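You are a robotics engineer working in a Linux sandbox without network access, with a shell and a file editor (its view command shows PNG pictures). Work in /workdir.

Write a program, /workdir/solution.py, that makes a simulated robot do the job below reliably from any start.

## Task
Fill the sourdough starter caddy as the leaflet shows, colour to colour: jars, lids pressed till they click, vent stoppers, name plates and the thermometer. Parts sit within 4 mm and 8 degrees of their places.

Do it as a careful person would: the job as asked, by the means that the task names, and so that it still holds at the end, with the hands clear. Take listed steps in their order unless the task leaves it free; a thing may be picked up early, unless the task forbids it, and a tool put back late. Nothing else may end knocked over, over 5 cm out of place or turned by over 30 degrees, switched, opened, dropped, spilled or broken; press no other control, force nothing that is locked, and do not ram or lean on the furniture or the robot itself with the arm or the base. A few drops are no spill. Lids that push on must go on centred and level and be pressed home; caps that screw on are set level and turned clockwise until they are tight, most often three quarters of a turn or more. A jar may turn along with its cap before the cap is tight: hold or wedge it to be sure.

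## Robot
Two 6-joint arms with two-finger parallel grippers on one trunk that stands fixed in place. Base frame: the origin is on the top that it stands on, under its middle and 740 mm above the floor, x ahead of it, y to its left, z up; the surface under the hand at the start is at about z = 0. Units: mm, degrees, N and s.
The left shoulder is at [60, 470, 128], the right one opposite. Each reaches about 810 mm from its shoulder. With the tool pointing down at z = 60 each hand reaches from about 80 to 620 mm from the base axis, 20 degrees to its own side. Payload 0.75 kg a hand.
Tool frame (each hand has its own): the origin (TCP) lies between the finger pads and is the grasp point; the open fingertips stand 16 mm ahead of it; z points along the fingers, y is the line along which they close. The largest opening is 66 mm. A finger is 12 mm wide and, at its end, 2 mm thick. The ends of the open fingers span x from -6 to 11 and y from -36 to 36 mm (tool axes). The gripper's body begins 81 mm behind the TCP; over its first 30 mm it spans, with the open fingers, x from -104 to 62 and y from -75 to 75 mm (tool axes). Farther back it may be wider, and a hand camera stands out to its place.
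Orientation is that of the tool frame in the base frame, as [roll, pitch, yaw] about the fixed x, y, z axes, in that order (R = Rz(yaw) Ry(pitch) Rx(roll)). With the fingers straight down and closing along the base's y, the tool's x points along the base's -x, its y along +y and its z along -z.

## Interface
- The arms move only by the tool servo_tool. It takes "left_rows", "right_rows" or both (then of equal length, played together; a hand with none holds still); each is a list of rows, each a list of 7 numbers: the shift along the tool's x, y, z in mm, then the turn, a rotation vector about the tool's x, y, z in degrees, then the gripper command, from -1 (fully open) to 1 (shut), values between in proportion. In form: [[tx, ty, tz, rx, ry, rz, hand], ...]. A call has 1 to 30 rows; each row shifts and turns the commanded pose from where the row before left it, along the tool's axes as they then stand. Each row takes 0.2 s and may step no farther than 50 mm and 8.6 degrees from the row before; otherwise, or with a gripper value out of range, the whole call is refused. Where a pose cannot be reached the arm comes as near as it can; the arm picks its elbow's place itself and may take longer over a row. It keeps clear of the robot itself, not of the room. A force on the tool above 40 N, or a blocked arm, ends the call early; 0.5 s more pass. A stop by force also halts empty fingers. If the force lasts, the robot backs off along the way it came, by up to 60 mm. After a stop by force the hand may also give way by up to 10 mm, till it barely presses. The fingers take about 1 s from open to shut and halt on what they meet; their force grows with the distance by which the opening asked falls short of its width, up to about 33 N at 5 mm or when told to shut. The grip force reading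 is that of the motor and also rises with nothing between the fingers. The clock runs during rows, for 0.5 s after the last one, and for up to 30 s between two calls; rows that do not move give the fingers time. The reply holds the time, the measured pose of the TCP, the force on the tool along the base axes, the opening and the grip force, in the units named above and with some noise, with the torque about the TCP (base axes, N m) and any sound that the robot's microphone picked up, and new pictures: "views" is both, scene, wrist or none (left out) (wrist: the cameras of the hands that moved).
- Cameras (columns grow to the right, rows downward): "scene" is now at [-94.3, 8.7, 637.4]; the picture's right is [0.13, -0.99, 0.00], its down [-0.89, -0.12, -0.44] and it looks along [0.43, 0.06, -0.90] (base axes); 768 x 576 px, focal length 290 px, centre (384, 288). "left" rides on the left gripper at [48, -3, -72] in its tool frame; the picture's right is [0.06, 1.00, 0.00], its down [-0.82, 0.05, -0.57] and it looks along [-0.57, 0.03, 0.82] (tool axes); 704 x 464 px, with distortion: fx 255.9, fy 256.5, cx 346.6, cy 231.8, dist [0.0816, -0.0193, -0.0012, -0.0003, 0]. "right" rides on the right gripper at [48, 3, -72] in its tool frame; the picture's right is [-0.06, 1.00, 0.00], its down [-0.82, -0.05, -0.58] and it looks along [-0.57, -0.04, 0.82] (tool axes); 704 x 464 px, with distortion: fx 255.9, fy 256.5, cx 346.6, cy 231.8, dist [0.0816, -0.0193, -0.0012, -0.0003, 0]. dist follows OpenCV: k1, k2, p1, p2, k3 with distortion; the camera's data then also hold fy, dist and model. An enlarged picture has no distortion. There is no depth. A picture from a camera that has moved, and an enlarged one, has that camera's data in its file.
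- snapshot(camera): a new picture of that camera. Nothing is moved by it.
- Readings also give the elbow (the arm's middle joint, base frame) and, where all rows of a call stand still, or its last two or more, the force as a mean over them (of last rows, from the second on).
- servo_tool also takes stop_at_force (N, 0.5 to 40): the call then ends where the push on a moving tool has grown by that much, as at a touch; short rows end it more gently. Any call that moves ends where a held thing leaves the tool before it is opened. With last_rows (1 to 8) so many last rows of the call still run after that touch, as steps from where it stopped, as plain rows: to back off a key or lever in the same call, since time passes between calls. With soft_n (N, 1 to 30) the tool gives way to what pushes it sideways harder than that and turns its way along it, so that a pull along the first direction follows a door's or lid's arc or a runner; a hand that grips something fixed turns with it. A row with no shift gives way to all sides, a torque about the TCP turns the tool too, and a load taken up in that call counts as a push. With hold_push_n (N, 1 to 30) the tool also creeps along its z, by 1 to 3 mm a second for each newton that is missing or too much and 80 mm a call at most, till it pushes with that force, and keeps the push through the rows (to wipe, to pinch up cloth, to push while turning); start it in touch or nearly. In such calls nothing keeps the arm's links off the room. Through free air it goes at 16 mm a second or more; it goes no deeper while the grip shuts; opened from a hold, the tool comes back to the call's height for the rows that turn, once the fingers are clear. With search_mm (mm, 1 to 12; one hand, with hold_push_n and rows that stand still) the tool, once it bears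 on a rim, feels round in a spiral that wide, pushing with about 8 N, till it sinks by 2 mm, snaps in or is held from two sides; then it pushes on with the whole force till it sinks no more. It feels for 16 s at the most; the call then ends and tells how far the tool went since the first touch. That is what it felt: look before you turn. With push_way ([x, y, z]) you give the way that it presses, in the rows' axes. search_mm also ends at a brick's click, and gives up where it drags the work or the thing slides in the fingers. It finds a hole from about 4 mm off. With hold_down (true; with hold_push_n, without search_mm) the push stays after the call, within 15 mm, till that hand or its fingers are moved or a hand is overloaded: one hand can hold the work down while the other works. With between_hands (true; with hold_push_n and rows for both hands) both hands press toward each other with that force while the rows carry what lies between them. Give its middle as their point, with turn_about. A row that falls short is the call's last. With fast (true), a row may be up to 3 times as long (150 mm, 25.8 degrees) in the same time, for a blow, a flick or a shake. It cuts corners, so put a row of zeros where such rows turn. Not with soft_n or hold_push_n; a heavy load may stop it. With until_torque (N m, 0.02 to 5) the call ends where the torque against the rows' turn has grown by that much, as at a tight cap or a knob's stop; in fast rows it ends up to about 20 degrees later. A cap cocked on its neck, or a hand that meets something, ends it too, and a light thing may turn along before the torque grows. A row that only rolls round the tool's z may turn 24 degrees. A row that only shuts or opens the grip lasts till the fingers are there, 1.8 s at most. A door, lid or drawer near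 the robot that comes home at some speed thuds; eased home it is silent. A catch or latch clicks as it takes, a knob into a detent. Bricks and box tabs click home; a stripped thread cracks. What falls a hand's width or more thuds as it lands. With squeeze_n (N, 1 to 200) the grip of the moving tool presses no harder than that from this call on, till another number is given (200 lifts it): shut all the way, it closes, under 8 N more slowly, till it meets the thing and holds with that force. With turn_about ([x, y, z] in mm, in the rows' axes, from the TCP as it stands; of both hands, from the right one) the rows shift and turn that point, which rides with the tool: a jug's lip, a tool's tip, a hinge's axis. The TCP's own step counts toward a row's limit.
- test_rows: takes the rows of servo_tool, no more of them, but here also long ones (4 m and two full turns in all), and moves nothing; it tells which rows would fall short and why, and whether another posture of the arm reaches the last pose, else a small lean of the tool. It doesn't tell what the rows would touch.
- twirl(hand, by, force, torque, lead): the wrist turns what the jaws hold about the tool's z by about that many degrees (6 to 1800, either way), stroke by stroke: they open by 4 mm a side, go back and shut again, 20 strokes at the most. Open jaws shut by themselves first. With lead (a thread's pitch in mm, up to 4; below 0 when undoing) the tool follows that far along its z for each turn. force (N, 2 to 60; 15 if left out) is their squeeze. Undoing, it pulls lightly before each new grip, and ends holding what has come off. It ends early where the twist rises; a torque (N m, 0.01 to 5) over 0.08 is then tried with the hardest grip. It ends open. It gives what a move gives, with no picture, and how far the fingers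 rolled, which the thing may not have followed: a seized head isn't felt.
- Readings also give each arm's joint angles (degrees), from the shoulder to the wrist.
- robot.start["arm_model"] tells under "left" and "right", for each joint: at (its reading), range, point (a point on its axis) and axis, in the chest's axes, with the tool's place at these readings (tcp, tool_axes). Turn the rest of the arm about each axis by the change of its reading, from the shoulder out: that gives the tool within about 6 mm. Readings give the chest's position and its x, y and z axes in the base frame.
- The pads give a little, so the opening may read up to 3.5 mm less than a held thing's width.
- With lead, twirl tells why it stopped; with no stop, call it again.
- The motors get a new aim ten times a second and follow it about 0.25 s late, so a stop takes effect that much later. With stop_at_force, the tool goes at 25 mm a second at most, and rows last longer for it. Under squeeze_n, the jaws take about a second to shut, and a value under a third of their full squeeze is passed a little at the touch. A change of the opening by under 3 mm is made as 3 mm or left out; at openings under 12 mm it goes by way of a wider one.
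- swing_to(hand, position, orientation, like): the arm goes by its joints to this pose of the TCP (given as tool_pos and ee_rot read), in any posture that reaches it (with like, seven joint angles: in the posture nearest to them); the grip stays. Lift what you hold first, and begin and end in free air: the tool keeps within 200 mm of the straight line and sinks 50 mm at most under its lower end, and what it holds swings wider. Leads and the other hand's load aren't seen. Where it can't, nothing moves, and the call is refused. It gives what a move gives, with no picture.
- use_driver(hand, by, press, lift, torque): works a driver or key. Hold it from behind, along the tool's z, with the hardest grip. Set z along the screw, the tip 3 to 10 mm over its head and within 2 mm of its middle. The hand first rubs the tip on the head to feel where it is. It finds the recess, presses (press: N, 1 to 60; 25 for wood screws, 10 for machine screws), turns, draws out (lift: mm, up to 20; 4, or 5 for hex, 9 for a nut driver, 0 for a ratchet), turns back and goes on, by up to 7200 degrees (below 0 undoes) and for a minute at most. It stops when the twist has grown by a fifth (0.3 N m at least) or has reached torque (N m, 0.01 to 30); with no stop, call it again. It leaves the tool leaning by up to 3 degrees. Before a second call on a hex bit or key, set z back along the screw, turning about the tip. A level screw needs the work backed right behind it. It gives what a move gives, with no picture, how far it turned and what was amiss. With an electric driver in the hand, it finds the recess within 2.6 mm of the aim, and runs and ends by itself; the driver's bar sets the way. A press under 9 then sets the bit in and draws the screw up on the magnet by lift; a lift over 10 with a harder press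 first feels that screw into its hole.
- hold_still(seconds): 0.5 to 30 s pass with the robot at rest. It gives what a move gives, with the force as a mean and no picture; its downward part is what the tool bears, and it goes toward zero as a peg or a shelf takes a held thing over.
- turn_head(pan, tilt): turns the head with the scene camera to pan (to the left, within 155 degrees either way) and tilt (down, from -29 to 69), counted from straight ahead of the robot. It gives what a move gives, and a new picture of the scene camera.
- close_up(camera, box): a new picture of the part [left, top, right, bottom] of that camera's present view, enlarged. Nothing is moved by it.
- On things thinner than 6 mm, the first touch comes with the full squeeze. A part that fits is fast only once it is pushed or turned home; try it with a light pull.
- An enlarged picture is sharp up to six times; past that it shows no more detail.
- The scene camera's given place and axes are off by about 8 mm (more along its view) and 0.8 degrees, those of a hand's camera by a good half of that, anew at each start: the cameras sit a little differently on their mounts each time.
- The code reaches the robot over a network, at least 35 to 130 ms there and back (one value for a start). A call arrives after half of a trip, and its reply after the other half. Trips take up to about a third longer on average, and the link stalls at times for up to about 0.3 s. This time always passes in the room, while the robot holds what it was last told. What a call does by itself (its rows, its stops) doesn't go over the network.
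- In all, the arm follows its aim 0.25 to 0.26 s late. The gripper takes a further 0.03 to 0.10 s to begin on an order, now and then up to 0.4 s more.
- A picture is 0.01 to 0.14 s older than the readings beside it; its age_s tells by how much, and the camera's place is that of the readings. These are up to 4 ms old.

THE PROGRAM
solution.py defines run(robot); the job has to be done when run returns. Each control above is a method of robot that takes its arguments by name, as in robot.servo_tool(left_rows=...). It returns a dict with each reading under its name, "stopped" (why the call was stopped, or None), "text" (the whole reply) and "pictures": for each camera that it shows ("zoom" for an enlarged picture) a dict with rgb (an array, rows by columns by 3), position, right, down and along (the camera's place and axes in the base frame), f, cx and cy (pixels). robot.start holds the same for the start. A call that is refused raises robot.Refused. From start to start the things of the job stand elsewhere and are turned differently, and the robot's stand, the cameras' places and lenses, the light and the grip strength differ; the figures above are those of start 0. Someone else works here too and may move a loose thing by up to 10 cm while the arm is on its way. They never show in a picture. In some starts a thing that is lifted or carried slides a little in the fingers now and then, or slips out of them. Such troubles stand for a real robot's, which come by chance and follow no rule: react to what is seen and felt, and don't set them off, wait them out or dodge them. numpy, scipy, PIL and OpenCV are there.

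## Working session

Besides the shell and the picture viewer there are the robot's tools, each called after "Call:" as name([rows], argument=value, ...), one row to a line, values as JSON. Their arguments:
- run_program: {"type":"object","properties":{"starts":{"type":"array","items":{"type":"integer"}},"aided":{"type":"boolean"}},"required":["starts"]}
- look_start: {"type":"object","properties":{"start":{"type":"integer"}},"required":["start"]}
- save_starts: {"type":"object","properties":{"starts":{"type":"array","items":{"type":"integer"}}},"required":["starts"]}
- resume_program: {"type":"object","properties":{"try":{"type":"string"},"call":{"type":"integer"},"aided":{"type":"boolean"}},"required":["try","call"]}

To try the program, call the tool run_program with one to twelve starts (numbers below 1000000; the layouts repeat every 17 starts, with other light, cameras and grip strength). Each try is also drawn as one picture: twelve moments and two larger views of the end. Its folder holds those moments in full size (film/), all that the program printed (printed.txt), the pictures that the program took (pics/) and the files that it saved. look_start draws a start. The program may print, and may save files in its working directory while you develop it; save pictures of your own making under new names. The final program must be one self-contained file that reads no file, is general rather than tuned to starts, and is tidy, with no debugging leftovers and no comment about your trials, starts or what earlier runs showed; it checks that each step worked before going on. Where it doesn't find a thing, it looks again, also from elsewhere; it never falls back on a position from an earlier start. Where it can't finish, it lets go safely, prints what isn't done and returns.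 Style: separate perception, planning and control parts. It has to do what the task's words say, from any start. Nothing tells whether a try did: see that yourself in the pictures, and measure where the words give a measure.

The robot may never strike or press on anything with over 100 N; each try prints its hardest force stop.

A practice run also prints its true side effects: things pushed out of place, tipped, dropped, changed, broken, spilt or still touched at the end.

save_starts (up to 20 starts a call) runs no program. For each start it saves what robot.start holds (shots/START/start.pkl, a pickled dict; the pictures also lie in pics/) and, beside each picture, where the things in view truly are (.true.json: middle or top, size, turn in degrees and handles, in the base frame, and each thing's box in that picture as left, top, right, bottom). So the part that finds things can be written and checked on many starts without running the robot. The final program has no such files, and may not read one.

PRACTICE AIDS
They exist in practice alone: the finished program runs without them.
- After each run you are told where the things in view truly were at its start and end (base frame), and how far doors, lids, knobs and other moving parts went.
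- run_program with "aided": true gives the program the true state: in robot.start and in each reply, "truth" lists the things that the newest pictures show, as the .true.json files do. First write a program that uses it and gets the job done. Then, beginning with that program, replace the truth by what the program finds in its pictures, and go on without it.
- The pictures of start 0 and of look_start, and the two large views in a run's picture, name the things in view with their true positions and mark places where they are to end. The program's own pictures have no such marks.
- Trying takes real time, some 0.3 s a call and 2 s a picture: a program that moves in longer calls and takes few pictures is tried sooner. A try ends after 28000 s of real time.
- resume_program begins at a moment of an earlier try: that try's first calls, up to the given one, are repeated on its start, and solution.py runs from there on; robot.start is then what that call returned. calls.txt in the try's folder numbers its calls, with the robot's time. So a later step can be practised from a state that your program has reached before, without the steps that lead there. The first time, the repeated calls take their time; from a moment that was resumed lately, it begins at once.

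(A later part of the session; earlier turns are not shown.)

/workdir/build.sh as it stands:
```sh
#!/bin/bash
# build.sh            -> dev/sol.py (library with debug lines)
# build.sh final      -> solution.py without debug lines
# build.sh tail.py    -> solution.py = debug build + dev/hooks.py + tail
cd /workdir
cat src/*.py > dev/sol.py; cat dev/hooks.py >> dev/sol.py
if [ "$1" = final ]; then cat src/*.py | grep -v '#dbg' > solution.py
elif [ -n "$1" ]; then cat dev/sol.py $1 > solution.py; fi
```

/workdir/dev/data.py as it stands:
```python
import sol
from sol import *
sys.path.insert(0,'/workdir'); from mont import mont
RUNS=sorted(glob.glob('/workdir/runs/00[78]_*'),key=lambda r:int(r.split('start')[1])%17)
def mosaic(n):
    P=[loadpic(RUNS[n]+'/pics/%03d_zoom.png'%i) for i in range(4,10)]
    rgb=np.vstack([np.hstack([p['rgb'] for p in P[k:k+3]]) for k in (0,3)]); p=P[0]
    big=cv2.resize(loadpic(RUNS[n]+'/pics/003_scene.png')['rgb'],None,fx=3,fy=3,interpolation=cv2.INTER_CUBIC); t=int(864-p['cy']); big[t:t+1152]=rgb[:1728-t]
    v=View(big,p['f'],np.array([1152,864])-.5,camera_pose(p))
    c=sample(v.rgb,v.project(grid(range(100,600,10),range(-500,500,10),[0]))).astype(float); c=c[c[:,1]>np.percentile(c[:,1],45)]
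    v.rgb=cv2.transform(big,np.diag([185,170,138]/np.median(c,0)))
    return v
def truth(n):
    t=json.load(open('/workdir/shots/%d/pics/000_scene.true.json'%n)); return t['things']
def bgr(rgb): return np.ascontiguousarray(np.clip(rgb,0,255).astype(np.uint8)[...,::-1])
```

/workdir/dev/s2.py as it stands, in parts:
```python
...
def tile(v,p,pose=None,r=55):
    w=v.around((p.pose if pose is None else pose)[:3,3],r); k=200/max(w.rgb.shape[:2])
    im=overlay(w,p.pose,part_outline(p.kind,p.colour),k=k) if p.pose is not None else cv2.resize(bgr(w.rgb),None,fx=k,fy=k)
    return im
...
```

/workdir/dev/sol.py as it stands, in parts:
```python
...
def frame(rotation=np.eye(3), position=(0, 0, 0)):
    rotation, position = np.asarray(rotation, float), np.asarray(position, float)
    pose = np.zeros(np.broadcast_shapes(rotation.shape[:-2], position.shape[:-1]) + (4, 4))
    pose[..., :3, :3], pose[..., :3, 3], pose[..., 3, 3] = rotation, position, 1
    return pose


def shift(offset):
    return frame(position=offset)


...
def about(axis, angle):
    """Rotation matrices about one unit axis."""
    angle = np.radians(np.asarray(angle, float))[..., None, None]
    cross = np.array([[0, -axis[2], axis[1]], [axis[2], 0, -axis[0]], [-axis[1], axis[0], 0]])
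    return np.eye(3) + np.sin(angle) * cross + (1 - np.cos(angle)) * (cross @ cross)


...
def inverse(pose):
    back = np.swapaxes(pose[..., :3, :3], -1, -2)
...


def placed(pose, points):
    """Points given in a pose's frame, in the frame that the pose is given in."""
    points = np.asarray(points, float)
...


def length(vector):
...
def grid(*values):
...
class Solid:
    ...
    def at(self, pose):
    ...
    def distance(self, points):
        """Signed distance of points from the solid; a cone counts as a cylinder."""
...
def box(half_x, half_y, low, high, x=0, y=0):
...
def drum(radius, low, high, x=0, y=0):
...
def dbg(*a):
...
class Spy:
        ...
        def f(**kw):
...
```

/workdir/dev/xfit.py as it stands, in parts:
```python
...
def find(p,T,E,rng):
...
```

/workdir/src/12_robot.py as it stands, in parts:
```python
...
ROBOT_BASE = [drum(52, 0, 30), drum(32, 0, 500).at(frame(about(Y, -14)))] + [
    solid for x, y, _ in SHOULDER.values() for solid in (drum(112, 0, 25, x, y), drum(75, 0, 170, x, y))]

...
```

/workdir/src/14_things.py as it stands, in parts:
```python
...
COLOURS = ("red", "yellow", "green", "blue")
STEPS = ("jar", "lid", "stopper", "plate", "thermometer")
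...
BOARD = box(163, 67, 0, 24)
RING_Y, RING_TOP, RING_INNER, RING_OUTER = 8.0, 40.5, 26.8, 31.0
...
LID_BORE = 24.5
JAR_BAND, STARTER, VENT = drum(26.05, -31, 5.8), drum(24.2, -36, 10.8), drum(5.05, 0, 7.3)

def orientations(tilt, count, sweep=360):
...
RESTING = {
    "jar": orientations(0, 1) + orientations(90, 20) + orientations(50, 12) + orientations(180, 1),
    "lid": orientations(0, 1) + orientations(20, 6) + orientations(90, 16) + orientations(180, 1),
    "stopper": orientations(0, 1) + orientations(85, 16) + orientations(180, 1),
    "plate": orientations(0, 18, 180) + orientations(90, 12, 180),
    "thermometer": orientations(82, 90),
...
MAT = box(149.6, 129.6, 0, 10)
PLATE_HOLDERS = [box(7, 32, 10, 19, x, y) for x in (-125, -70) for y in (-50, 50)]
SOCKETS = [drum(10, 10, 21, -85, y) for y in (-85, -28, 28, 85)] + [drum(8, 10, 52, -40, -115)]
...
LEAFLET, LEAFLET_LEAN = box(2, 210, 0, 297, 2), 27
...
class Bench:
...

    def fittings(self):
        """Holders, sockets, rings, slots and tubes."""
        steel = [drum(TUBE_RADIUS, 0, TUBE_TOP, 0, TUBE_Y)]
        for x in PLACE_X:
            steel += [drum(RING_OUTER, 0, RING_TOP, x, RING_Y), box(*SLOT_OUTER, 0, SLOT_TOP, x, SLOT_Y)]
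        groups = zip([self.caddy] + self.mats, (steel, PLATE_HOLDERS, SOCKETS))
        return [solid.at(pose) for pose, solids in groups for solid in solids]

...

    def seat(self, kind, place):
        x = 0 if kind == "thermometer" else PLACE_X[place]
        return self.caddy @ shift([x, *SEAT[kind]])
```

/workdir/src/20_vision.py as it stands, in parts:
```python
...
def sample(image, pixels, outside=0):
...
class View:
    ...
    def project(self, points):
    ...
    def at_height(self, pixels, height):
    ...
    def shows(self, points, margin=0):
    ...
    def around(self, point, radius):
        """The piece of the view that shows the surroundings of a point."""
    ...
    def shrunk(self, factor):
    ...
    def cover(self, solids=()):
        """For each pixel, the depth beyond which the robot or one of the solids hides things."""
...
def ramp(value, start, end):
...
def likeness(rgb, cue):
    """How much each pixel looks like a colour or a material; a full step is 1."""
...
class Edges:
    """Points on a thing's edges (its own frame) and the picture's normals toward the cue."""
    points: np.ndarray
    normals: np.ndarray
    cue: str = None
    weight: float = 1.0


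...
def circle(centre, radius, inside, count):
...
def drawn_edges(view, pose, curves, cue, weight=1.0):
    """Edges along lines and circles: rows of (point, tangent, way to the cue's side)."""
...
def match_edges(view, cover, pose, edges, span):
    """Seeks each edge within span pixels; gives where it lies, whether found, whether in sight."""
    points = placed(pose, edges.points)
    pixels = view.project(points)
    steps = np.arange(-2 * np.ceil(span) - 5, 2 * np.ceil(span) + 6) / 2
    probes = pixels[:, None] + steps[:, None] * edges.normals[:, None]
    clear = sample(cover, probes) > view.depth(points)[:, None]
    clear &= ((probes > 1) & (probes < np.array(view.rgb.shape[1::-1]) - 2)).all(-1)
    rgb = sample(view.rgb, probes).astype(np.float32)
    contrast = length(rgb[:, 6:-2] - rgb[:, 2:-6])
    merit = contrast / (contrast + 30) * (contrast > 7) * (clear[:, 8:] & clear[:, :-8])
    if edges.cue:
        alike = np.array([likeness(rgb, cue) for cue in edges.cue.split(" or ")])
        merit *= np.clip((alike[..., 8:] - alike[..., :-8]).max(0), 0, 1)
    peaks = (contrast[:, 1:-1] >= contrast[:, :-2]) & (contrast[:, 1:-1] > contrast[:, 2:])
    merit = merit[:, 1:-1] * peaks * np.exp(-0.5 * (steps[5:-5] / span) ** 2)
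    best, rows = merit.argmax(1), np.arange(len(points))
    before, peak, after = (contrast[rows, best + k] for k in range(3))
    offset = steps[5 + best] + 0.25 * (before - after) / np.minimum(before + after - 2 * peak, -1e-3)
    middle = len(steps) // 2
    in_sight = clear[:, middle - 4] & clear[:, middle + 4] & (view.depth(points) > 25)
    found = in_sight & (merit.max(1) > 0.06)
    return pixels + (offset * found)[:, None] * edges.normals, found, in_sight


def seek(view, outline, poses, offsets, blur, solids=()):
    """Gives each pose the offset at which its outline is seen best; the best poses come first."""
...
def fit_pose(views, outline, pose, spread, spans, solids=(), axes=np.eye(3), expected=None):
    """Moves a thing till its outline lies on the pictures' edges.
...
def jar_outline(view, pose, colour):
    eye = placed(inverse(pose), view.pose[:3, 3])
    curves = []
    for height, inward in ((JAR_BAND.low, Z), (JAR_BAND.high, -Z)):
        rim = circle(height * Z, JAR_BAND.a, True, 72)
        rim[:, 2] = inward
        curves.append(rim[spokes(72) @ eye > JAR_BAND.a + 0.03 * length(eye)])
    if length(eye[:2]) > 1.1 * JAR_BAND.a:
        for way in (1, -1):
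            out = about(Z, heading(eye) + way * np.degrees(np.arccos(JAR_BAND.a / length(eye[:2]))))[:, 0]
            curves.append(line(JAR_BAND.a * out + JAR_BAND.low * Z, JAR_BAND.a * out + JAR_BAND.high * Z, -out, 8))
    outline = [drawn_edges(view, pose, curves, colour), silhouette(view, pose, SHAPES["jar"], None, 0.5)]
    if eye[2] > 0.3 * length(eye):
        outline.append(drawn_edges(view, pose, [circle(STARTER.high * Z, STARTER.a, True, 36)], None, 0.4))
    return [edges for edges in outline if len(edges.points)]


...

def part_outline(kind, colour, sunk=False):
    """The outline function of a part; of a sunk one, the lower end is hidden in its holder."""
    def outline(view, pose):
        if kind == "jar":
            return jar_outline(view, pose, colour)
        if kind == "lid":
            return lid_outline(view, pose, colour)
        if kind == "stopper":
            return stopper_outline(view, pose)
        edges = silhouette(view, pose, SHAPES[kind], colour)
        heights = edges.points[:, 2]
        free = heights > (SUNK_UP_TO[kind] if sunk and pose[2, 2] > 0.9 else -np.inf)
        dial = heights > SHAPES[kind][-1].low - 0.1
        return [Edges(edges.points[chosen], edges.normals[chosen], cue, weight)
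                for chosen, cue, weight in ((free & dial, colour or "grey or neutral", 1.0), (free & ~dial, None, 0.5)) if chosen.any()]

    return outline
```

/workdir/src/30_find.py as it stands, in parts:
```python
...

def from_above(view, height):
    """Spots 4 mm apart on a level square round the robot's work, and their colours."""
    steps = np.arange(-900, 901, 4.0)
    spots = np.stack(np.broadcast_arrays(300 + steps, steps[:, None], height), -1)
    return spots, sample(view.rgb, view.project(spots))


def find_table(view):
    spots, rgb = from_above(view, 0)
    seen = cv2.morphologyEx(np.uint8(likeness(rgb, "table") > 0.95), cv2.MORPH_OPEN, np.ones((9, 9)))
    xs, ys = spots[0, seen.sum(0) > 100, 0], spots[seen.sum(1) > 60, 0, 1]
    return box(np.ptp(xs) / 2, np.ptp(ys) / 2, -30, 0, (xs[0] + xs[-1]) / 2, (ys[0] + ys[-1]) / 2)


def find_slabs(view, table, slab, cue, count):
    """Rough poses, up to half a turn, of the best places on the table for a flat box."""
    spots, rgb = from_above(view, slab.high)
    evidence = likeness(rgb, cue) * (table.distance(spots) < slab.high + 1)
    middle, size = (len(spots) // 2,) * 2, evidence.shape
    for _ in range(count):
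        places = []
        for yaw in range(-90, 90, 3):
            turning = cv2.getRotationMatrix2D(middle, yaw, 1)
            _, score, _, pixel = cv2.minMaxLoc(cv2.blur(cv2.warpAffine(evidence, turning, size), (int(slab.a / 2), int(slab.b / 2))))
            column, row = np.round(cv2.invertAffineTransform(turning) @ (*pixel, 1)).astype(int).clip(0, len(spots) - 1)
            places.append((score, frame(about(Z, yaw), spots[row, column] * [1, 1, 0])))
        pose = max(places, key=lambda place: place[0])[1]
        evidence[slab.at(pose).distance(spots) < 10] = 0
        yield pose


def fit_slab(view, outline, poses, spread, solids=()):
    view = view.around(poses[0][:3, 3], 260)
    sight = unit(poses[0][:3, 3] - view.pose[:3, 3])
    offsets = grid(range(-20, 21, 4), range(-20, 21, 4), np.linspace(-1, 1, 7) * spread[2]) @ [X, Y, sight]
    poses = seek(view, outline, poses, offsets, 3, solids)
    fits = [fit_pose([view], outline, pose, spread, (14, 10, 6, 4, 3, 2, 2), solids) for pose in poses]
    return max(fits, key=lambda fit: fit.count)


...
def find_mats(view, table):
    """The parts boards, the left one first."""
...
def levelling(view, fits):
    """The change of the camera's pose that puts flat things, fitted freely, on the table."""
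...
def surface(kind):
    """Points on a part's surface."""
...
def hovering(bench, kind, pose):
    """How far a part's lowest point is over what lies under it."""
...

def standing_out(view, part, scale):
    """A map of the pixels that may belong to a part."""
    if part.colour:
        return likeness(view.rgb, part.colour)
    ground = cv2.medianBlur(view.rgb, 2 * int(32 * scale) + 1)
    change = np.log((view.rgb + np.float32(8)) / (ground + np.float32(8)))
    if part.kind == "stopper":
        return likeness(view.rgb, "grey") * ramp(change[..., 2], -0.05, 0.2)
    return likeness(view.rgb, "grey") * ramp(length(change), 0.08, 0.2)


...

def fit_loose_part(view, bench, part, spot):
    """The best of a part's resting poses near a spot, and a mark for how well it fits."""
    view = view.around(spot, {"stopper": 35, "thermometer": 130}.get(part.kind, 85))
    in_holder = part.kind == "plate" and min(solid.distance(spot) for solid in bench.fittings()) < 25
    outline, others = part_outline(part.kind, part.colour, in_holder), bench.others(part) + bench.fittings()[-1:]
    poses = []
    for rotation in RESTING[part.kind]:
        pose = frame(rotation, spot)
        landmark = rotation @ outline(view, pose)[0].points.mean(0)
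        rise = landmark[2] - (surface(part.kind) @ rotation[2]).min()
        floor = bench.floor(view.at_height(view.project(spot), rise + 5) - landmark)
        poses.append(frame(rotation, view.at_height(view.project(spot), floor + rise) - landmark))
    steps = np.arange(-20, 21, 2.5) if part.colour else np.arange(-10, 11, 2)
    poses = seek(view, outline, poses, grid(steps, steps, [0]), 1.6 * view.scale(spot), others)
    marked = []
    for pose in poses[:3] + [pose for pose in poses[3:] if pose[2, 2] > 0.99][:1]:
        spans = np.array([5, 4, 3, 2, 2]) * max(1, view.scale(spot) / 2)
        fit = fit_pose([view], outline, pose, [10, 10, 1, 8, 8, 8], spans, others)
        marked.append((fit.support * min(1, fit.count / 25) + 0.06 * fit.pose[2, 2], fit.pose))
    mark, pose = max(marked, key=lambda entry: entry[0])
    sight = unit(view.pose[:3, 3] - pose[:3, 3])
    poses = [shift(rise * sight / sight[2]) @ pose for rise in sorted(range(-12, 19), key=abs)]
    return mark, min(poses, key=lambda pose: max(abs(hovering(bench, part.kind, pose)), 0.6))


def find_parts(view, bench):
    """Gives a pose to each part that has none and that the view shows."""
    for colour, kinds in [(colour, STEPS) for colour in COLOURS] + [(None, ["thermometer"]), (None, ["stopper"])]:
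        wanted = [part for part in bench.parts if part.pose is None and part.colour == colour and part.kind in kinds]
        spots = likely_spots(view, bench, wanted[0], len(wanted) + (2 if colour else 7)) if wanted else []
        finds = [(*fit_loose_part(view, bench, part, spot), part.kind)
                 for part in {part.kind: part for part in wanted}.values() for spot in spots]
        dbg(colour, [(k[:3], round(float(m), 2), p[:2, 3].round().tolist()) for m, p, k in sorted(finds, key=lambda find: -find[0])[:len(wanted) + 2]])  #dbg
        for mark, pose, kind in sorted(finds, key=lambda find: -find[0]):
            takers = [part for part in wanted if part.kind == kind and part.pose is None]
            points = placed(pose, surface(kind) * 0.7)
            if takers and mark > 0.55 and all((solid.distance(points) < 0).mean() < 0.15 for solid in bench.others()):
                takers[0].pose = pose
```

View /workdir/v/a.png

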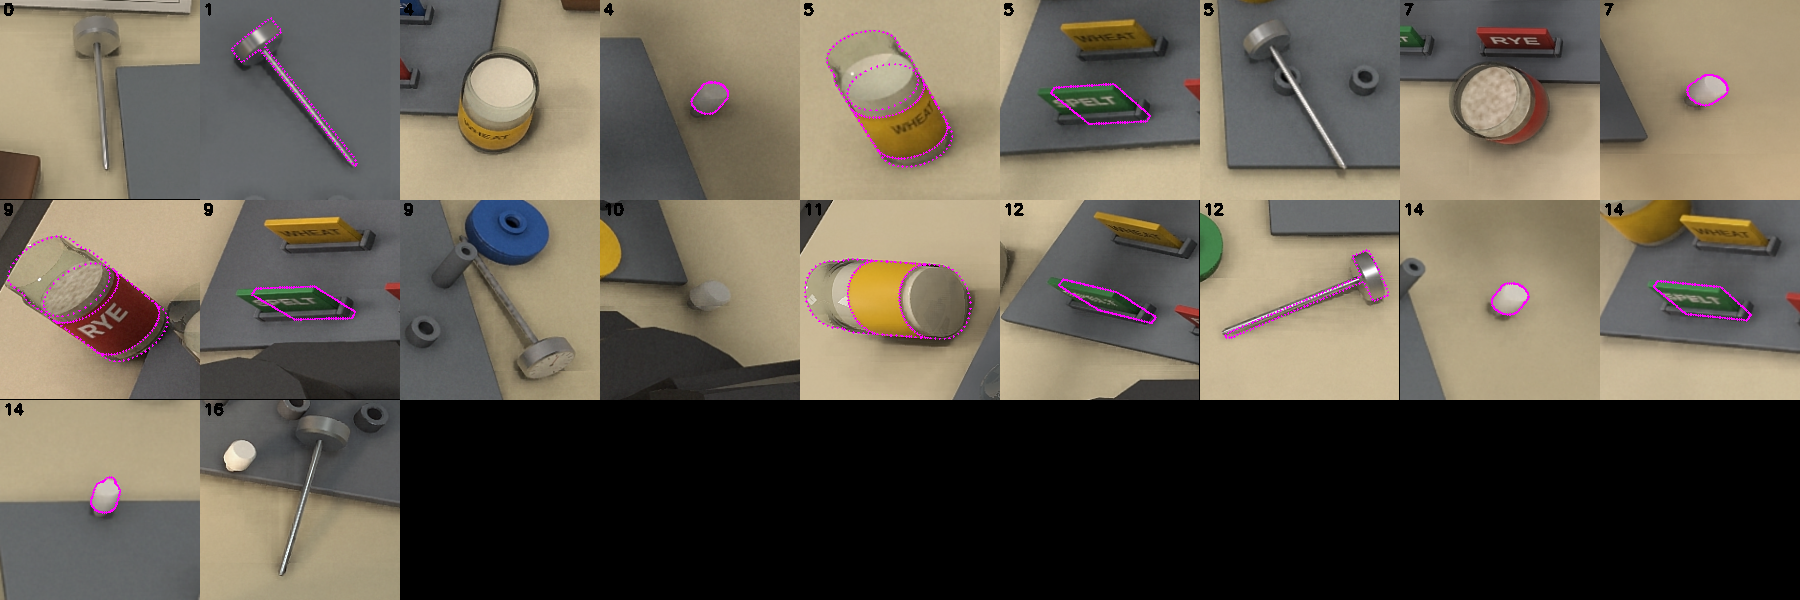

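```bash
cd /workdir && python3 - <<'E'
p='src/30_find.py'; s=open(p).read()
a=s.index("def from_above"); b=s.index("def find_table")
s=s[:a]+'''def from_above(view, height, step=4):
    """Evenly spaced spots on a level square round the robot's work, and their colours."""
    steps = np.arange(-840, 841, step, dtype=np.float32)
    spots = np.stack(np.broadcast_arrays(300 + steps, steps[:, None], np.float32(height)), -1)
    return spots, sample(view.rgb, view.project(spots))


'''+s[b:]
a=s.index("def find_slabs"); b=s.index("def fit_slab")
s=s[:a]+'''def best_rectangles(spots, evidence, shape, count):
    """Poses, up to half a turn, in which a box's footprint covers most evidence."""
    middle, step = (len(spots) // 2,) * 2, spots[0, 1, 0] - spots[0, 0, 0]
    for _ in range(count):
        places = []
        for yaw in range(-90, 90, 3):
            turning = cv2.getRotationMatrix2D(middle, yaw, 1)
            turned = cv2.warpAffine(evidence, turning, evidence.shape)
            _, score, _, pixel = cv2.minMaxLoc(cv2.blur(turned, (int(2 * shape.a / step), int(2 * shape.b / step))))
            column, row = (cv2.invertAffineTransform(turning) @ (*pixel, 1)).round().clip(0, len(spots) - 1)
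            places.append((score, frame(about(Z, yaw), spots[int(row), int(column)] * [1, 1, 0])))
        pose = max(places, key=lambda place: place[0])[1]
        evidence = evidence * (shape.at(pose).distance(spots) < 15)
        yield pose


def find_slabs(view, table, slab, cue, count):
    spots, rgb = from_above(view, slab.high)
    return best_rectangles(spots, likeness(rgb, cue) * (table.distance(spots) < slab.high + 1), slab, count)


'''+s[b:]
a=s.index("def standing_out"); b=s.index("def fit_loose_part")
s=s[:a]+'''def stem_ends(view, bench, count):
    """The two ends of each of the clearest thin lines on the table that are not accounted for."""
    spots, rgb = from_above(view, 10, 2)
    thin = ramp(cv2.absdiff(rgb, cv2.medianBlur(rgb, 9)).max(-1).astype(np.float32), 6, 22)
    known = bench.others() + ROBOT_BASE + [LEAFLET.at(bench.leaflet), replace(BOARD, high=RING_TOP).at(bench.caddy)]
    thin *= (sample(view.cover(known), view.project(spots)) > 5e3) & (bench.table.distance(spots - 25 * Z) < -12)
    for pose in best_rectangles(spots, thin, box(45, 2, 0, 10), count):
        yield from placed(pose, [(55, 0, 10), (-55, 0, 10)])


def standing_out(view, colour, scale):
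    """A map of the pixels that have a colour; for none, of those that are whiter than the ground."""
    if colour:
        return likeness(view.rgb, colour)
    blue = view.rgb[..., 2]
    ground = cv2.medianBlur(blue, 2 * int(32 * scale) + 1)
    return likeness(view.rgb, "grey") * ramp(blue / (ground + np.float32(1)), 0.95, 1.2)


def likely_spots(view, bench, colour, count):
    """Places on the table, the likeliest first, that have a colour and hold no known part."""
    view = view.shrunk(2)
    scale = view.scale(view.at_height(view.centre, 0))
    known = bench.others() + ROBOT_BASE + ([] if colour else [LEAFLET.at(bench.leaflet)])
    evidence = standing_out(view, colour, scale) * (view.cover(known) > 5e3)
    evidence = cv2.GaussianBlur(evidence, (0, 0), 6 * scale)
    rows, columns = np.nonzero((evidence >= cv2.dilate(evidence, np.ones((11, 11)))) & (evidence > 0.08))
    spots = view.at_height(np.c_[columns, rows][np.argsort(-evidence[rows, columns])], 20)
    behind, aside, _ = placed(inverse(bench.leaflet), spots).T
    on_leaflet = (behind > 15) & (np.abs(aside) < LEAFLET.b + 0.4 * behind)
    chosen = []
    for spot in spots[(bench.table.distance(spots) < 21) & ~on_leaflet]:
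        if len(chosen) < count and all(length(spot - other) > 22 for other in chosen):
            chosen.append(spot)
    return chosen


'''+s[b:]
a=s.index("def fit_loose_part"); b=s.index("def find_parts")
s=s[:a]+'''def resting_poses(view, bench, part, spot):
    """The ways in which a part may lie so that its most telling side is seen at a spot."""
    for rotation in RESTING[part.kind]:
        landmark = rotation @ part_outline(part)(view, frame(rotation, spot))[0].points.mean(0)
        rise = landmark[2] - (surface(part.kind) @ rotation[2]).min()
        floor = bench.floor(view.at_height(view.project(spot), rise + 5) - landmark * (part.kind == "jar"))
        yield frame(rotation, view.at_height(view.project(spot), floor + rise) - landmark)


def mark_of(fit):
    """How much to believe in a part's fit; upright is the likeliest."""
    return fit.support * min(1, fit.count / 25) + 0.06 * fit.pose[2, 2]


def fit_loose_part(view, bench, part, spot):
    """The best of a part's resting poses near a spot."""
    view = view.around(spot, {"stopper": 35, "thermometer": 130}.get(part.kind, 85))
    others, spans = bench.others(part) + bench.fittings()[-1:], np.array([5, 4, 3, 2, 2]) * max(1, view.scale(spot) / 2)
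    steps = np.arange(-10, 11, 2) if part.kind == "stopper" else np.arange(-20, 21, 2.5)
    offsets, blur = grid(steps, steps, [0]), 1.6 * view.scale(spot)
    for home in bench.homes(part.kind):
        if length(home[:3, 3] - spot) < 45:
            pose, = seek(view, part_outline(part, sunk=True), [home], offsets / 3, blur, others)
            fit = fit_pose([view], part_outline(part, sunk=True), pose, [3, 3, 0.3, 0.3, 0.3, 0.5], spans, others)
            if fit.support > 0.65:
                return fit
    poses = seek(view, part_outline(part), resting_poses(view, bench, part, spot), offsets, blur, others)
    lean = 8 if part.kind in ("jar", "lid") else 1.5
    fit = max((fit_pose([view], part_outline(part), pose, [10, 10, 1, lean, lean, 8], spans, others)
               for pose in poses[:3] + [pose for pose in poses[3:] if pose[2, 2] > 0.99][:1]), key=mark_of)
    sight = view.pose[:3, 3] - fit.pose[:3, 3]
    poses = [shift(rise * sight / sight[2]) @ fit.pose for rise in sorted(range(-12, 19), key=abs)]
    return replace(fit, pose=min(poses, key=lambda pose: max(abs(hovering(bench, part.kind, pose)), 0.6)))


'''+s[b:]
a=s.index("def find_parts")
s=s[:a]+'''def find_parts(view, bench):
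    """Gives a pose to each part that has none and that the view shows."""
    for colour, kinds in [(colour, STEPS) for colour in COLOURS] + [(None, ["thermometer"]), (None, ["stopper"])]:
        wanted = [part for part in bench.parts if part.pose is None and part.colour == colour and part.kind in kinds]
        if not wanted:
            continue
        if kinds == ["thermometer"]:
            spots = [spot for spot in stem_ends(view, bench, 3) if view.shows(spot)]
        else:
            spots = likely_spots(view, bench, colour, len(wanted) + (2 if colour else 10))
        finds = [(fit_loose_part(view, bench, part, spot), kind)
                 for kind, part in {part.kind: part for part in wanted}.items() for spot in spots]
        finds.sort(key=lambda find: -mark_of(find[0]))
        dbg(colour, [(k[:3], round(float(mark_of(f)), 2), f.pose[:2, 3].round().tolist()) for f, k in finds[:len(wanted) + 2]])  #dbg
        for fit, kind in finds:
            takers = [part for part in wanted if part.kind == kind and part.pose is None]
            core = placed(fit.pose, surface(kind) * 0.7)
            if takers and mark_of(fit) > 0.55 and all((solid.distance(core) < 0).mean() < 0.15 for solid in bench.others()):
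                takers[0].pose = fit.pose

'''
open(p,'w').write(s)
p='src/20_vision.py'; s=open(p).read()
s=s.replace('''def part_outline(kind, colour, sunk=False):
    """The outline function of a part; of a sunk one, the lower end is hidden in its holder."""
''','''def part_outline(part, sunk=False):
    """The outline function of a part; of a sunk one, the lower end is hidden in its holder."""
    kind, colour = part.kind, part.colour

''').replace('colour or "grey or neutral", 1.0','colour, 1.0')
open(p,'w').write(s)
p='src/14_things.py'; s=open(p).read()
s=s.replace('"jar": orientations(0, 1) +','"jar": orientations(0, 1) + orientations(15, 6) +')
s=s.replace('''    def seat(''','''    def homes(self, kind):
        """The poses in which the holders on the parts board hold this kind of part."""
        holders = PLATE_HOLDERS if kind == "plate" else []
        return [self.mats[0] @ holder.pose @ frame(about(Z, -90), 28 * Z) for holder in holders]

    def seat(''').replace("for x in (-125, -70) for y in (-50, 50)","for x in (-125, -70) for y in (-52, 48)")
open(p,'w').write(s)
E
sed -i 's/drum(112, 0, 25, x, y), drum(75, 0, 170, x, y))/drum(112, 0, 22, x, y), drum(75, 0, 85, x, y), drum(50, 0, 160, x, y))/' src/12_robot.py
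sed -i 's/part_outline(p.kind,p.colour)/part_outline(p)/' dev/s2.py
./build.sh; cd dev;  V=1 python3 s2.py > o.txt; grep -v '^[a-zN]' o.txt | cut -c1-260; grep "'the'" o.txt | cut -c1-150 | sed "s/'the', //g; s/\.0//g"
```

```text
0 13.4s True med 2.3 [] red plate [ 8. 11. -9.] 0+7; yellow jar [  9.   8. -10.] 0+1; yellow plate [  7.  11. -10.] 0+0; green plate [ 8. 13. -9.] 0+7; blue plate [ 9. 11. -9.] 0+8; thermometer [-177.  370.    0.] 82-0;
1 10.3s True med 3.0 [] red plate [ 8.  8. -9.] 0+6; yellow plate [11. 12. -9.] 0+7; green jar [ 10.   9. -10.] 0+1; green plate [ 9. 11. -9.] 0+7; blue plate [10.  9. -9.] 0+8; thermometer [-126.  617.  -10.] 82+0;
2 11.1s True med 2.5 ['thermometer'] red jar [ 11.   5. -10.] 0+1; red plate [ 6.  7. -9.] 0+6; yellow jar [  8.   9. -10.] 0+1; yellow plate [ 8. 10. -9.] 0+7; green plate [ 7. 10. -9.] 0+6; blue plate [ 9.  8. -9.] 0+7; thermometer [99 99 99] 82+0;
3 13.3s True med 3.7 [] red plate [ 7.  9. -9.] 0+5; yellow plate [ 9. 13. -9.] 0+6; green plate [ 7. 11. -9.] 0+4; blue jar [  9.   9. -10.] 0+1; blue plate [ 9. 10. -9.] 0+6; thermometer [ 35. 295.  -5.] 88-6;
4 11.6s True med 2.8 [] red jar [ 12.   7. -10.] 0+1; red plate [ 7.  7. -9.] 0+5; yellow plate [ 9. 10. -9.] 0+6; stopper [  8. -13.  -4.] 0+85; green plate [ 7.  9. -9.] 0+5; blue plate [ 8.  7. -9.] 0+6; thermometer [116. 392.   0.] 82-0;
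5 11.5s True med 9.0 [] red jar [ 9. 15. -9.] 0+0; stopper [ 8.  2. -4.] 0+85; red plate [ 11.  13. -10.] 0+1; yellow plate [ 12.  19. -10.] 0+1; green plate [  6.  12. -10.] 0+0; blue jar [  9.  10. -10.] 0+0; blue plate [  8.   9. -10.] 0+0; thermometer [-51
6 10.9s True med 4.7 ['thermometer'] red jar [  8.   4. -10.] 0+1; red plate [ 6.  6. -9.] 0+4; yellow jar [ 11.   8. -10.] 0+1; yellow plate [ 8.  8. -9.] 0+5; green plate [ 7.  8. -9.] 0+4; blue plate [ 8.  5. -9.] 0+5; thermometer [99 99 99] 82+0;
7 11.9s True med 3.2 ['thermometer'] stopper [ 11. -11. -10.] 0+0; thermometer [99 99 99] 82+0; red lid [17. -9. -9.] 0+1;
8 10.8s True med 2.2 ['thermometer'] thermometer [99 99 99] 88+0;
9 11.6s True med 5.3 [] red plate [ 5.  9. -9.] 0+5; yellow jar [  7.  12. -10.] 0+1; yellow plate [ 6. 12. -9.] 0+6; green jar [  8.   8. -10.] 0+1; green plate [ 5. 11. -9.] 0+5; blue plate [ 7. 10. -9.] 0+7; thermometer [-29. 720.   0.] 82+0;
10 10.6s True med 3.3 [] stopper [  7.  -7. -10.] 0+0; thermometer [ 51. -46.   0.] 82+0; yellow lid [ 7. -9. -9.] 0+2;
11 12.9s True med 3.1 [] red plate [ 7.  9. -9.] 0+5; yellow plate [ 8. 13. -9.] 0+6; stopper [-32.  29.  -0.] 0+1; green plate [ 7. 12. -9.] 0+5; blue jar [  7.   9. -10.] 0+1; blue plate [ 11.  13. -10.] 0+1; thermometer [-241.  185.   -9.] 82-0;
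12 11.8s True med 3.8 [] red jar [13. 11. -9.] 0+0; red plate [  7.  10. -10.] 0+3; yellow plate [ 9. 10. -9.] 0+3; green jar [1. 2. 3.] 0+9; green plate [  8.  10. -10.] 0+2; blue plate [  8.   9. -10.] 0+4; thermometer [244. 341.  -1.] 82+0;
13 11.4s True med 11.8 [] red plate [ 6.  4. -9.] 0+5; yellow jar [  9.   5. -10.] 0+1; yellow plate [ 7.  7. -9.] 0+6; green jar [  7.   7. -10.] 0+1; stopper [-143.  -18.   -4.] 0+85; green plate [ 6.  7. -9.] 0+6; blue plate [ 7.  5. -9.] 0+7; thermometer [
14 10.9s True med 7.5 ['thermometer'] red plate [ 8.  8. -9.] 0+5; yellow jar [ 9. 10. -9.] 0+0; yellow plate [11. 12. -9.] 0+6; green jar [ 13.   8. -10.] 0+1; green plate [  8.  11. -10.] 0+4; stopper [ 5. -4. -4.] 0+85; blue plate [ 10.   9. -10.] 0+6; ther
15 12.2s True med 6.9 [] red jar [ 14.  15. -10.] 0+1; red plate [10.  9. -9.] 0+6; yellow plate [13. 14. -9.] 0+7; green jar [18. 12. -9.] 0+2; green plate [11. 14. -9.] 0+6; blue jar [1. 4. 6.] 0+15; blue plate [12. 10. -9.] 0+7; thermometer [-65. 550. -10.]
16 10.9s True med 3.7 [] red plate [  4.   9. -10.] 0+3; yellow plate [ 6. 14. -9.] 0+5; green jar [ 10.  10. -10.] 0+2; green plate [  5.  13. -10.] 0+2; blue plate [ 5.  9. -9.] 0+4; thermometer [160. 591.  -5.] 77+5;
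None [(0.62, [306, 346]), (0.62, [306, 346]), (0.62, [306, 346])]
None [(0.56, [238, 363]), (0.56, [238, 363]), (0.56, [238, 363])]
None [(0.52, [439, 266]), (0.52, [439, 266]), (0.52, [439, 266])]
None [(0.62, [268, 276]), (0.62, [268, 276]), (0.62, [268, 276])]
None [(0.66, [424, -198]), (0.66, [424, -198]), (0.66, [424, -198])]
None [(0.65, [208, -130]), (0.65, [208, -130]), (0.65, [208, -130])]
None [(0.54, [183, 137]), (0.54, [183, 137]), (0.54, [183, 137])]
None [(0.49, [257, -261]), (0.49, [257, -261]), (0.49, [257, -261])]
None [(0.54, [155, -278]), (0.54, [155, -278]), (0.54, [155, -278])]
None [(0.57, [234, 317]), (0.57, [234, 317]), (0.57, [234, 317])]
None [(0.68, [210, -359]), (0.68, [210, -359]), (0.68, [210, -359])]
None [(0.66, [197, -110]), (0.66, [197, -110]), (0.66, [197, -110])]
None [(0.62, [393, 253]), (0.62, [393, 253]), (0.62, [393, 253])]
None [(0.63, [358, -319]), (0.63, [358, -319]), (0.63, [358, -319])]
None [(0.54, [327, 246]), (0.54, [327, 246]), (0.54, [327, 246])]
None [(0.56, [218, 254]), (0.56, [218, 254]), (0.56, [218, 254])]
None [(0.61, [387, 254]), (0.61, [387, 254]), (0.61, [387, 254])]
```

View /workdir/v/a.png

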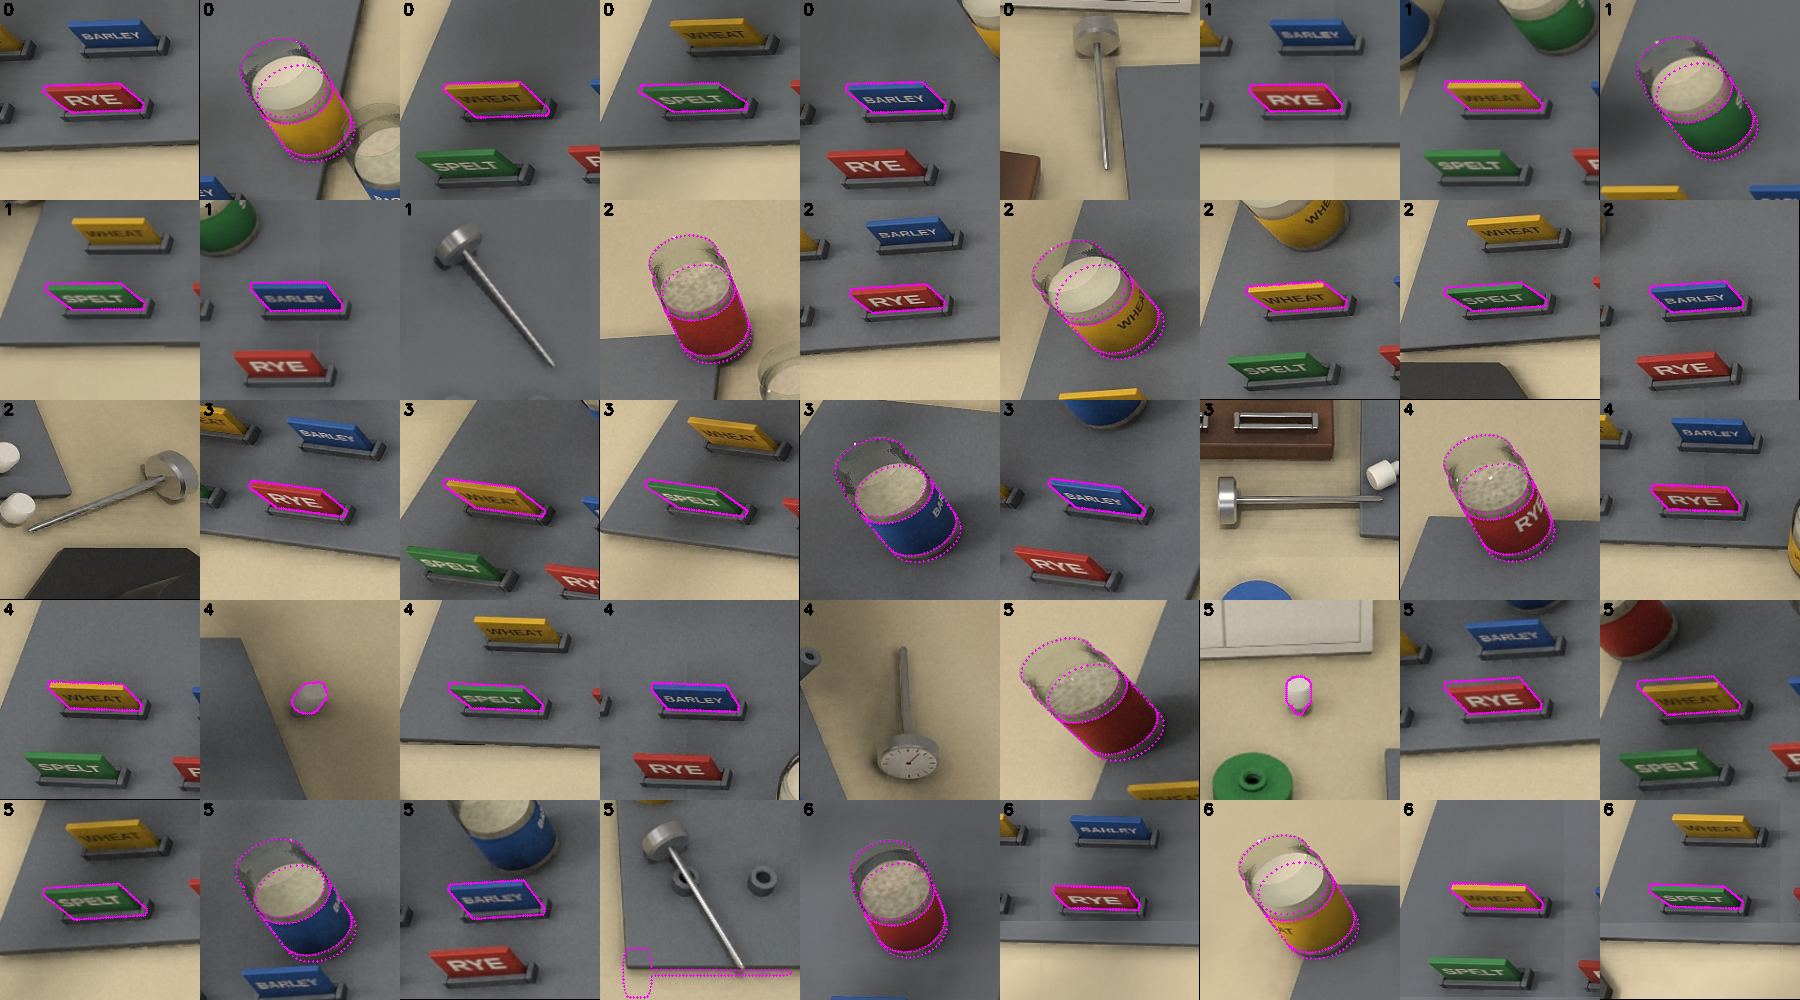

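```bash
cd /workdir && sed -i 's/(shape.at(pose).distance(spots) < 15)/(shape.at(pose).distance(spots) > 15)/' src/30_find.py; ./build.sh; cd dev;  V=1 python3 s2.py > o.txt; grep -v '^[a-zN]' o.txt | cut -c1-200; grep "'the'" o.txt | cut -c1-150 | sed "s/'the', //g; s/\.0//g; s/None//" | tr -d '\n'
python3 - <<'E'
from data import *
B=pickle.load(open('benches.pkl','rb')); R={c:[] for c in COLOURS}
for n in range(0,17):
    v=mosaic(n); v.pose=levelling(v,find_mats(v,find_table(v)))@v.pose
    for p in B[n].parts[:4]:
        if p.pose is None or p.pose[2,2]<.95: continue
        w=v.around(p.pose[:3,3],70); zs=np.arange(2,26,.5); sc=[]
        for z in zs:
            e=drawn_edges(w,p.pose,[circle(z*Z,24,True,72)],None); u=w.project(placed(p.pose,e.points)); g=w.rgb.astype(np.float32).sum(-1)
            sc.append(np.clip(sample(g,u+e.normals)-sample(g,u-e.normals),-30,30).mean())
        R[p.colour].append(float(zs[np.argmax(sc)]))
for c in R: print(c,R[c])
E
```

```text
0 12.1s True med 2.1 [] thermometer [-179.  366.    8.] 82+1;
1 10.1s True med 2.0 [] thermometer [-131.  676.   -2.] 82+0;
2 10.3s True med 3.4 [] stopper [34.  2. 10.] 0+0; thermometer [-10. 119.   6.] 82-1;
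3 12.6s True med 1.7 []
4 12.3s True med 2.4 [] stopper [ -99. -122.    4.] 90-90; stopper [  9. -13.  -4.] 0+85; thermometer [-37. 395.   1.] 82-0;
5 11.1s True med 4.6 [] stopper [ 7.  2. -4.] 0+85; yellow jar [2. 9. 0.] 0+1; thermometer [  1. 537. -13.] 88-6;
6 12.0s True med 2.6 [] thermometer [ 19. 504.  -3.] 82-0;
7 14.1s True med 3.1 []
8 11.7s True med 2.6 [] thermometer [-261.  444.    8.] 88-6;
9 13.0s True med 4.0 [] thermometer [-100.  161.    1.] 82-0;
10 11.1s True med 3.2 [] thermometer [88. -1.  1.] 82+0;
11 10.1s True med 3.9 [] yellow jar [2. 9. 1.] 90-1; stopper [-32.  27.  -0.] 0+1; thermometer [-242.  183.   -8.] 82+0;
12 10.6s True med 2.3 [] thermometer [ 50. -41.   4.] 82-0;
13 11.4s True med 1.1 [] thermometer [-39.  59.  13.] 77+5;
14 12.0s True med 3.0 [] stopper [ 130. -128.   -0.] 0+0; stopper [ 5. -4. -4.] 0+85; thermometer [-181.   43.   -5.] 82+0;
15 11.8s True med 4.1 [] blue jar [2. 3. 6.] 0+16;
16 10.7s True med 2.7 []
 [(0.61, [303, 343]), (0.59, [484, 352]), (0.57, [467, 352])] [(0.59, [232, 421]), (0.57, [233, 361]), (0.55, [208, -222])] [(0.72, [182, -341]), (0.69, [187, -460]), (0.62, [242, 259])] [(0.83, [227, -19]), (0.77, [222, -14]), (0.62, [272, 339])] [(0.7, [272, -196]), (0.64, [192, 289]), (0.63, [194, 297])] [(0.71, [262, 413]), (0.68, [204, -128]), (0.65, [235, -136])] [(0.59, [348, 127]), (0.57, [179, 131]), (0.55, [230, -390])] [(0.96, [229, -245]), (0.54, [333, -296]), (0.48, [224, -242])] [(0.74, [210, 103]), (0.6, [157, -275]), (0.56, [155, -343])] [(0.7, [163, -238]), (0.66, [301, 332]), (0.58, [331, 327])] [(0.72, [247, -316]), (0.7, [433, -326]), (0.66, [247, -317])] [(0.69, [193, -106]), (0.56, [194, -112]), (0.53, [404, 286])] [(0.59, [200, -129]), (0.59, [380, 303]), (0.57, [367, 323])] [(0.68, [274, -266]), (0.63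, [361, -319]), (0.54, [179, -349])] [(0.6, [194, -313]), (0.56, [201, -219]), (0.51, [201, -221])] [(0.8, [278, -302]), (0.67, [213, 243]), (0.64, [209, -152])] [(0.77, [215, -334]), (0.75, [410, 249]), (0.6, [217, 287])]red [11.5, 13.5, 12.0, 12.5, 12.0, 13.5, 11.5, 12.0, 13.0, 12.0, 12.0, 12.0, 11.5, 12.5]
yellow [19.0, 18.5, 19.0, 19.0, 19.5, 19.0, 19.5, 19.5, 19.5, 19.5, 18.5, 18.0, 18.5, 17.5]
green [15.0, 15.0, 15.5, 15.0, 16.0, 17.5, 16.5, 15.0, 16.5, 15.0, 15.5, 14.5, 15.5, 15.5, 15.5, 16.0]
blue [10.0, 4.5, 10.5, 11.5, 9.5, 11.0, 10.5, 10.5, 10.5, 10.5, 11.5, 10.5, 10.0, 18.0, 11.5]
```

View /workdir/v/a.png

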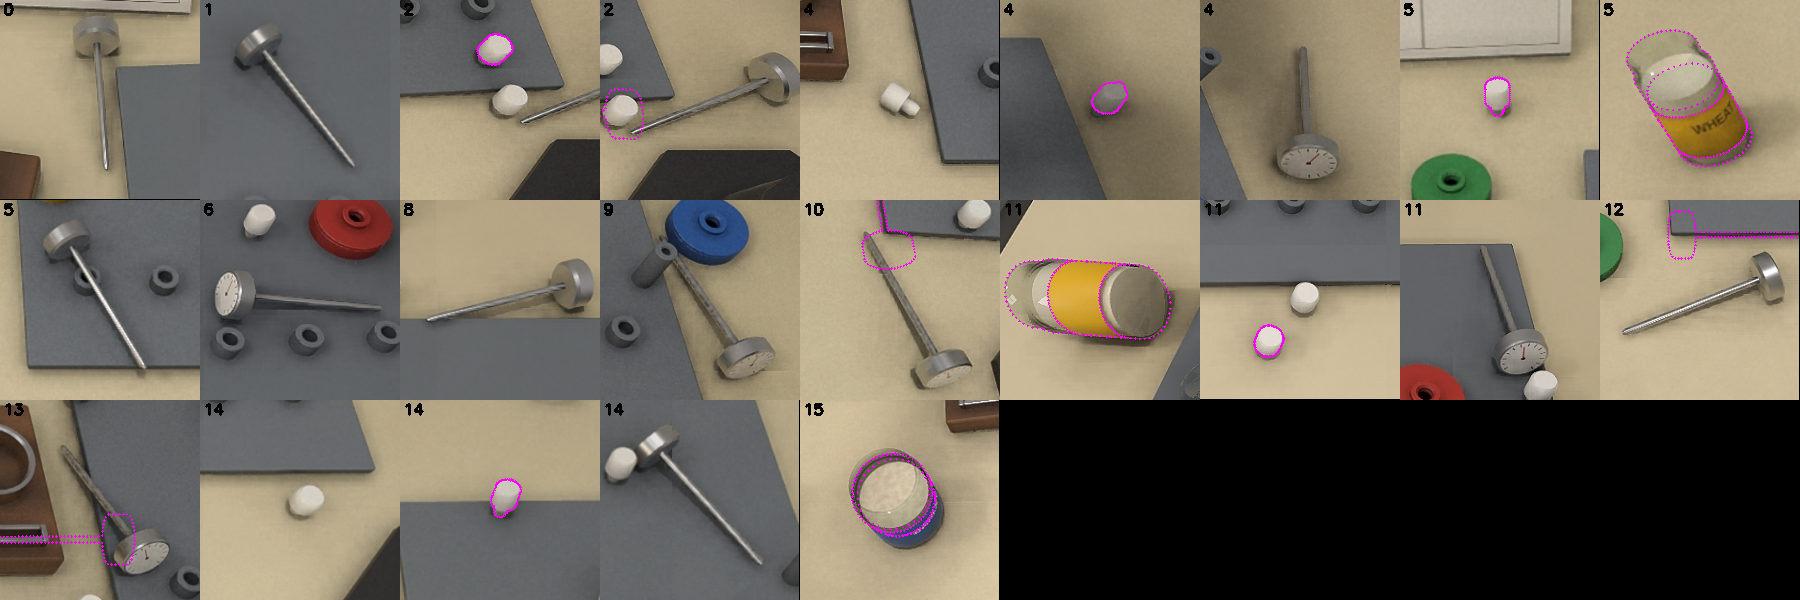

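```bash
cd /workdir && python3 - <<'E'
p='src/20_vision.py'; s=open(p).read()
s=s.replace('''.max(0), 0, 1)
    peaks''','''.max(0), 0, 1)
    else:
        merit[:, 5:] *= 1 - 0.8 * ramp(np.maximum.accumulate(contrast * clear[:, :-8], 1)[:, :-5], 9, 22)
    peaks''')
s=s.replace('''[circle(STARTER.high * Z, STARTER.a, True, 36)], None, 0.4)''','''[circle(STARTER_LEVEL[colour] * Z, STARTER_RADIUS, True, 36)], "light", 0.7)''')
s=s.replace('''    """Points on a thing's edges (its own frame) and the picture's normals toward the cue."""''','''    """Points on a thing's edges (its own frame) and the picture's normals toward the cue.

    Without a cue, as for glass and steel, the first edge met from outside is meant.
    """''')
open(p,'w').write(s)
p='src/14_things.py'; s=open(p).read()
s=s.replace("JAR_BAND, STARTER, VENT = drum(26.05, -31, 5.8), drum(24.2, -36, 10.8), drum(5.05, 0, 7.3)",'''JAR_BAND, VENT = drum(26.05, -31, 5.8), drum(5.05, 0, 7.3)
STARTER_RADIUS, STARTER_LEVEL = 24.2, {"red": 12, "yellow": 19, "green": 15.5, "blue": 10.5}''')
s=s.replace('''    def fittings(self):''','''    def mat_rims(self):
        rims = [box(MAT.a, 1, 0, MAT.high, 0, y) for y in (-MAT.b, MAT.b)]
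        rims += [box(1, MAT.b, 0, MAT.high, x, 0) for x in (-MAT.a, MAT.a)]
        return [rim.at(mat) for rim in rims for mat in self.mats]

    def fittings(self):''')
open(p,'w').write(s)
p='src/30_find.py'; s=open(p).read()
s=s.replace('''    known = bench.others() + ROBOT_BASE + [LEAFLET.at(bench.leaflet), replace(BOARD, high=RING_TOP).at(bench.caddy)]
''','''    known = bench.others() + bench.fittings() + bench.mat_rims() + ROBOT_BASE
    known += [LEAFLET.at(bench.leaflet), BOARD.at(bench.caddy)]
''').replace('''    for pose in best_rectangles(spots, thin''','''    globals()['THIN'] = thin  #dbg
    for pose in best_rectangles(spots, thin''')
open(p,'w').write(s)
E
./build.sh; cd dev;  V=1 python3 s2.py > o.txt; grep -v '^[a-zN]' o.txt | cut -c1-200; grep "'the'" o.txt | cut -c1-150 | sed "s/'the', //g; s/\.0//g; s/None//" | tr -d '\n'
```

```text
0 10.9s True med 2.1 []
1 11.1s True med 1.7 []
2 11.4s True med 4.0 []
3 11.3s True med 1.7 []
4 12.4s True med 2.4 [] stopper [  9. -13.  -4.] 0+85; blue jar [0. 0. 4.] 0+10;
5 10.9s True med 4.6 [] stopper [ 7.  2. -4.] 0+85; yellow jar [2. 9. 0.] 0+0;
6 10.3s True med 2.6 []
7 10.7s True med 3.1 []
8 10.8s True med 2.6 []
9 12.6s True med 3.9 [] thermometer [-41.  26.  11.] 82+1;
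10 11.5s True med 3.1 []
11 9.9s True med 2.2 [] yellow jar [2. 9. 1.] 90-1;
12 11.2s True med 2.3 []
13 12.1s True med 1.1 [] thermometer [-61.  60.  -1.] 77+5;
14 10.9s True med 2.4 [] stopper [ 5. -4. -4.] 0+85;
15 12.3s True med 4.3 [] blue jar [2. 3. 5.] 0+14; thermometer [-135.  -48.   -9.] 82+0;
16 11.4s True med 2.6 []
 [(0.89, [479, -26]), (0.66, [366, -43]), (0.6, [636, -46])] [(0.74, [368, -254]), (0.47, [421, 12]), (0.42, [347, -261])] [(0.73, [187, -458]), (0.67, [481, -159]), (0.64, [185, -339])] [(0.75, [225, -19]), (0.71, [279, -44]), (0.68, [577, 41])] [(0.8, [308, -593]), (0.6, [582, 46]), (0.6, [590, -105])] [(0.79, [258, -126]), (0.61, [323, 324]), (0.58, [326, 321])] [(0.83, [331, -379]), (0.81, [333, -379]), (0.59, [657, -290])] [(0.82, [229, -246]), (0.67, [571, 3]), (0.49, [575, -11])] [(0.89, [476, -342]), (0.57, [538, 83]), (0.53, [466, -322])] [(0.81, [222, -374]), (0.8, [264, -402]), (0.59, [533, -53])] [(0.84, [159, -317]), (0.69, [247, -316]), (0.63, [669, -26])] [(0.85, [434, -290]), (0.63, [578, 56]), (0.6, [492, -245])] [(0.83, [147, -87]), (0.73, [620, -34]), (0.59, [620, 136])] [(0.63, [252, -264]), (0.59, [583, 112]), (0.58, [586, 104])] [(0.82, [375, -358]), (0.82, [375, -358]), (0.49, [371, -343])] [(0.77, [147, -350]), (0.72, [279, -302]), (0.62, [547, -155])] [(0.88, [215, -335]), (0.8, [542, 55]), (0.62, [547, -53])]
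```

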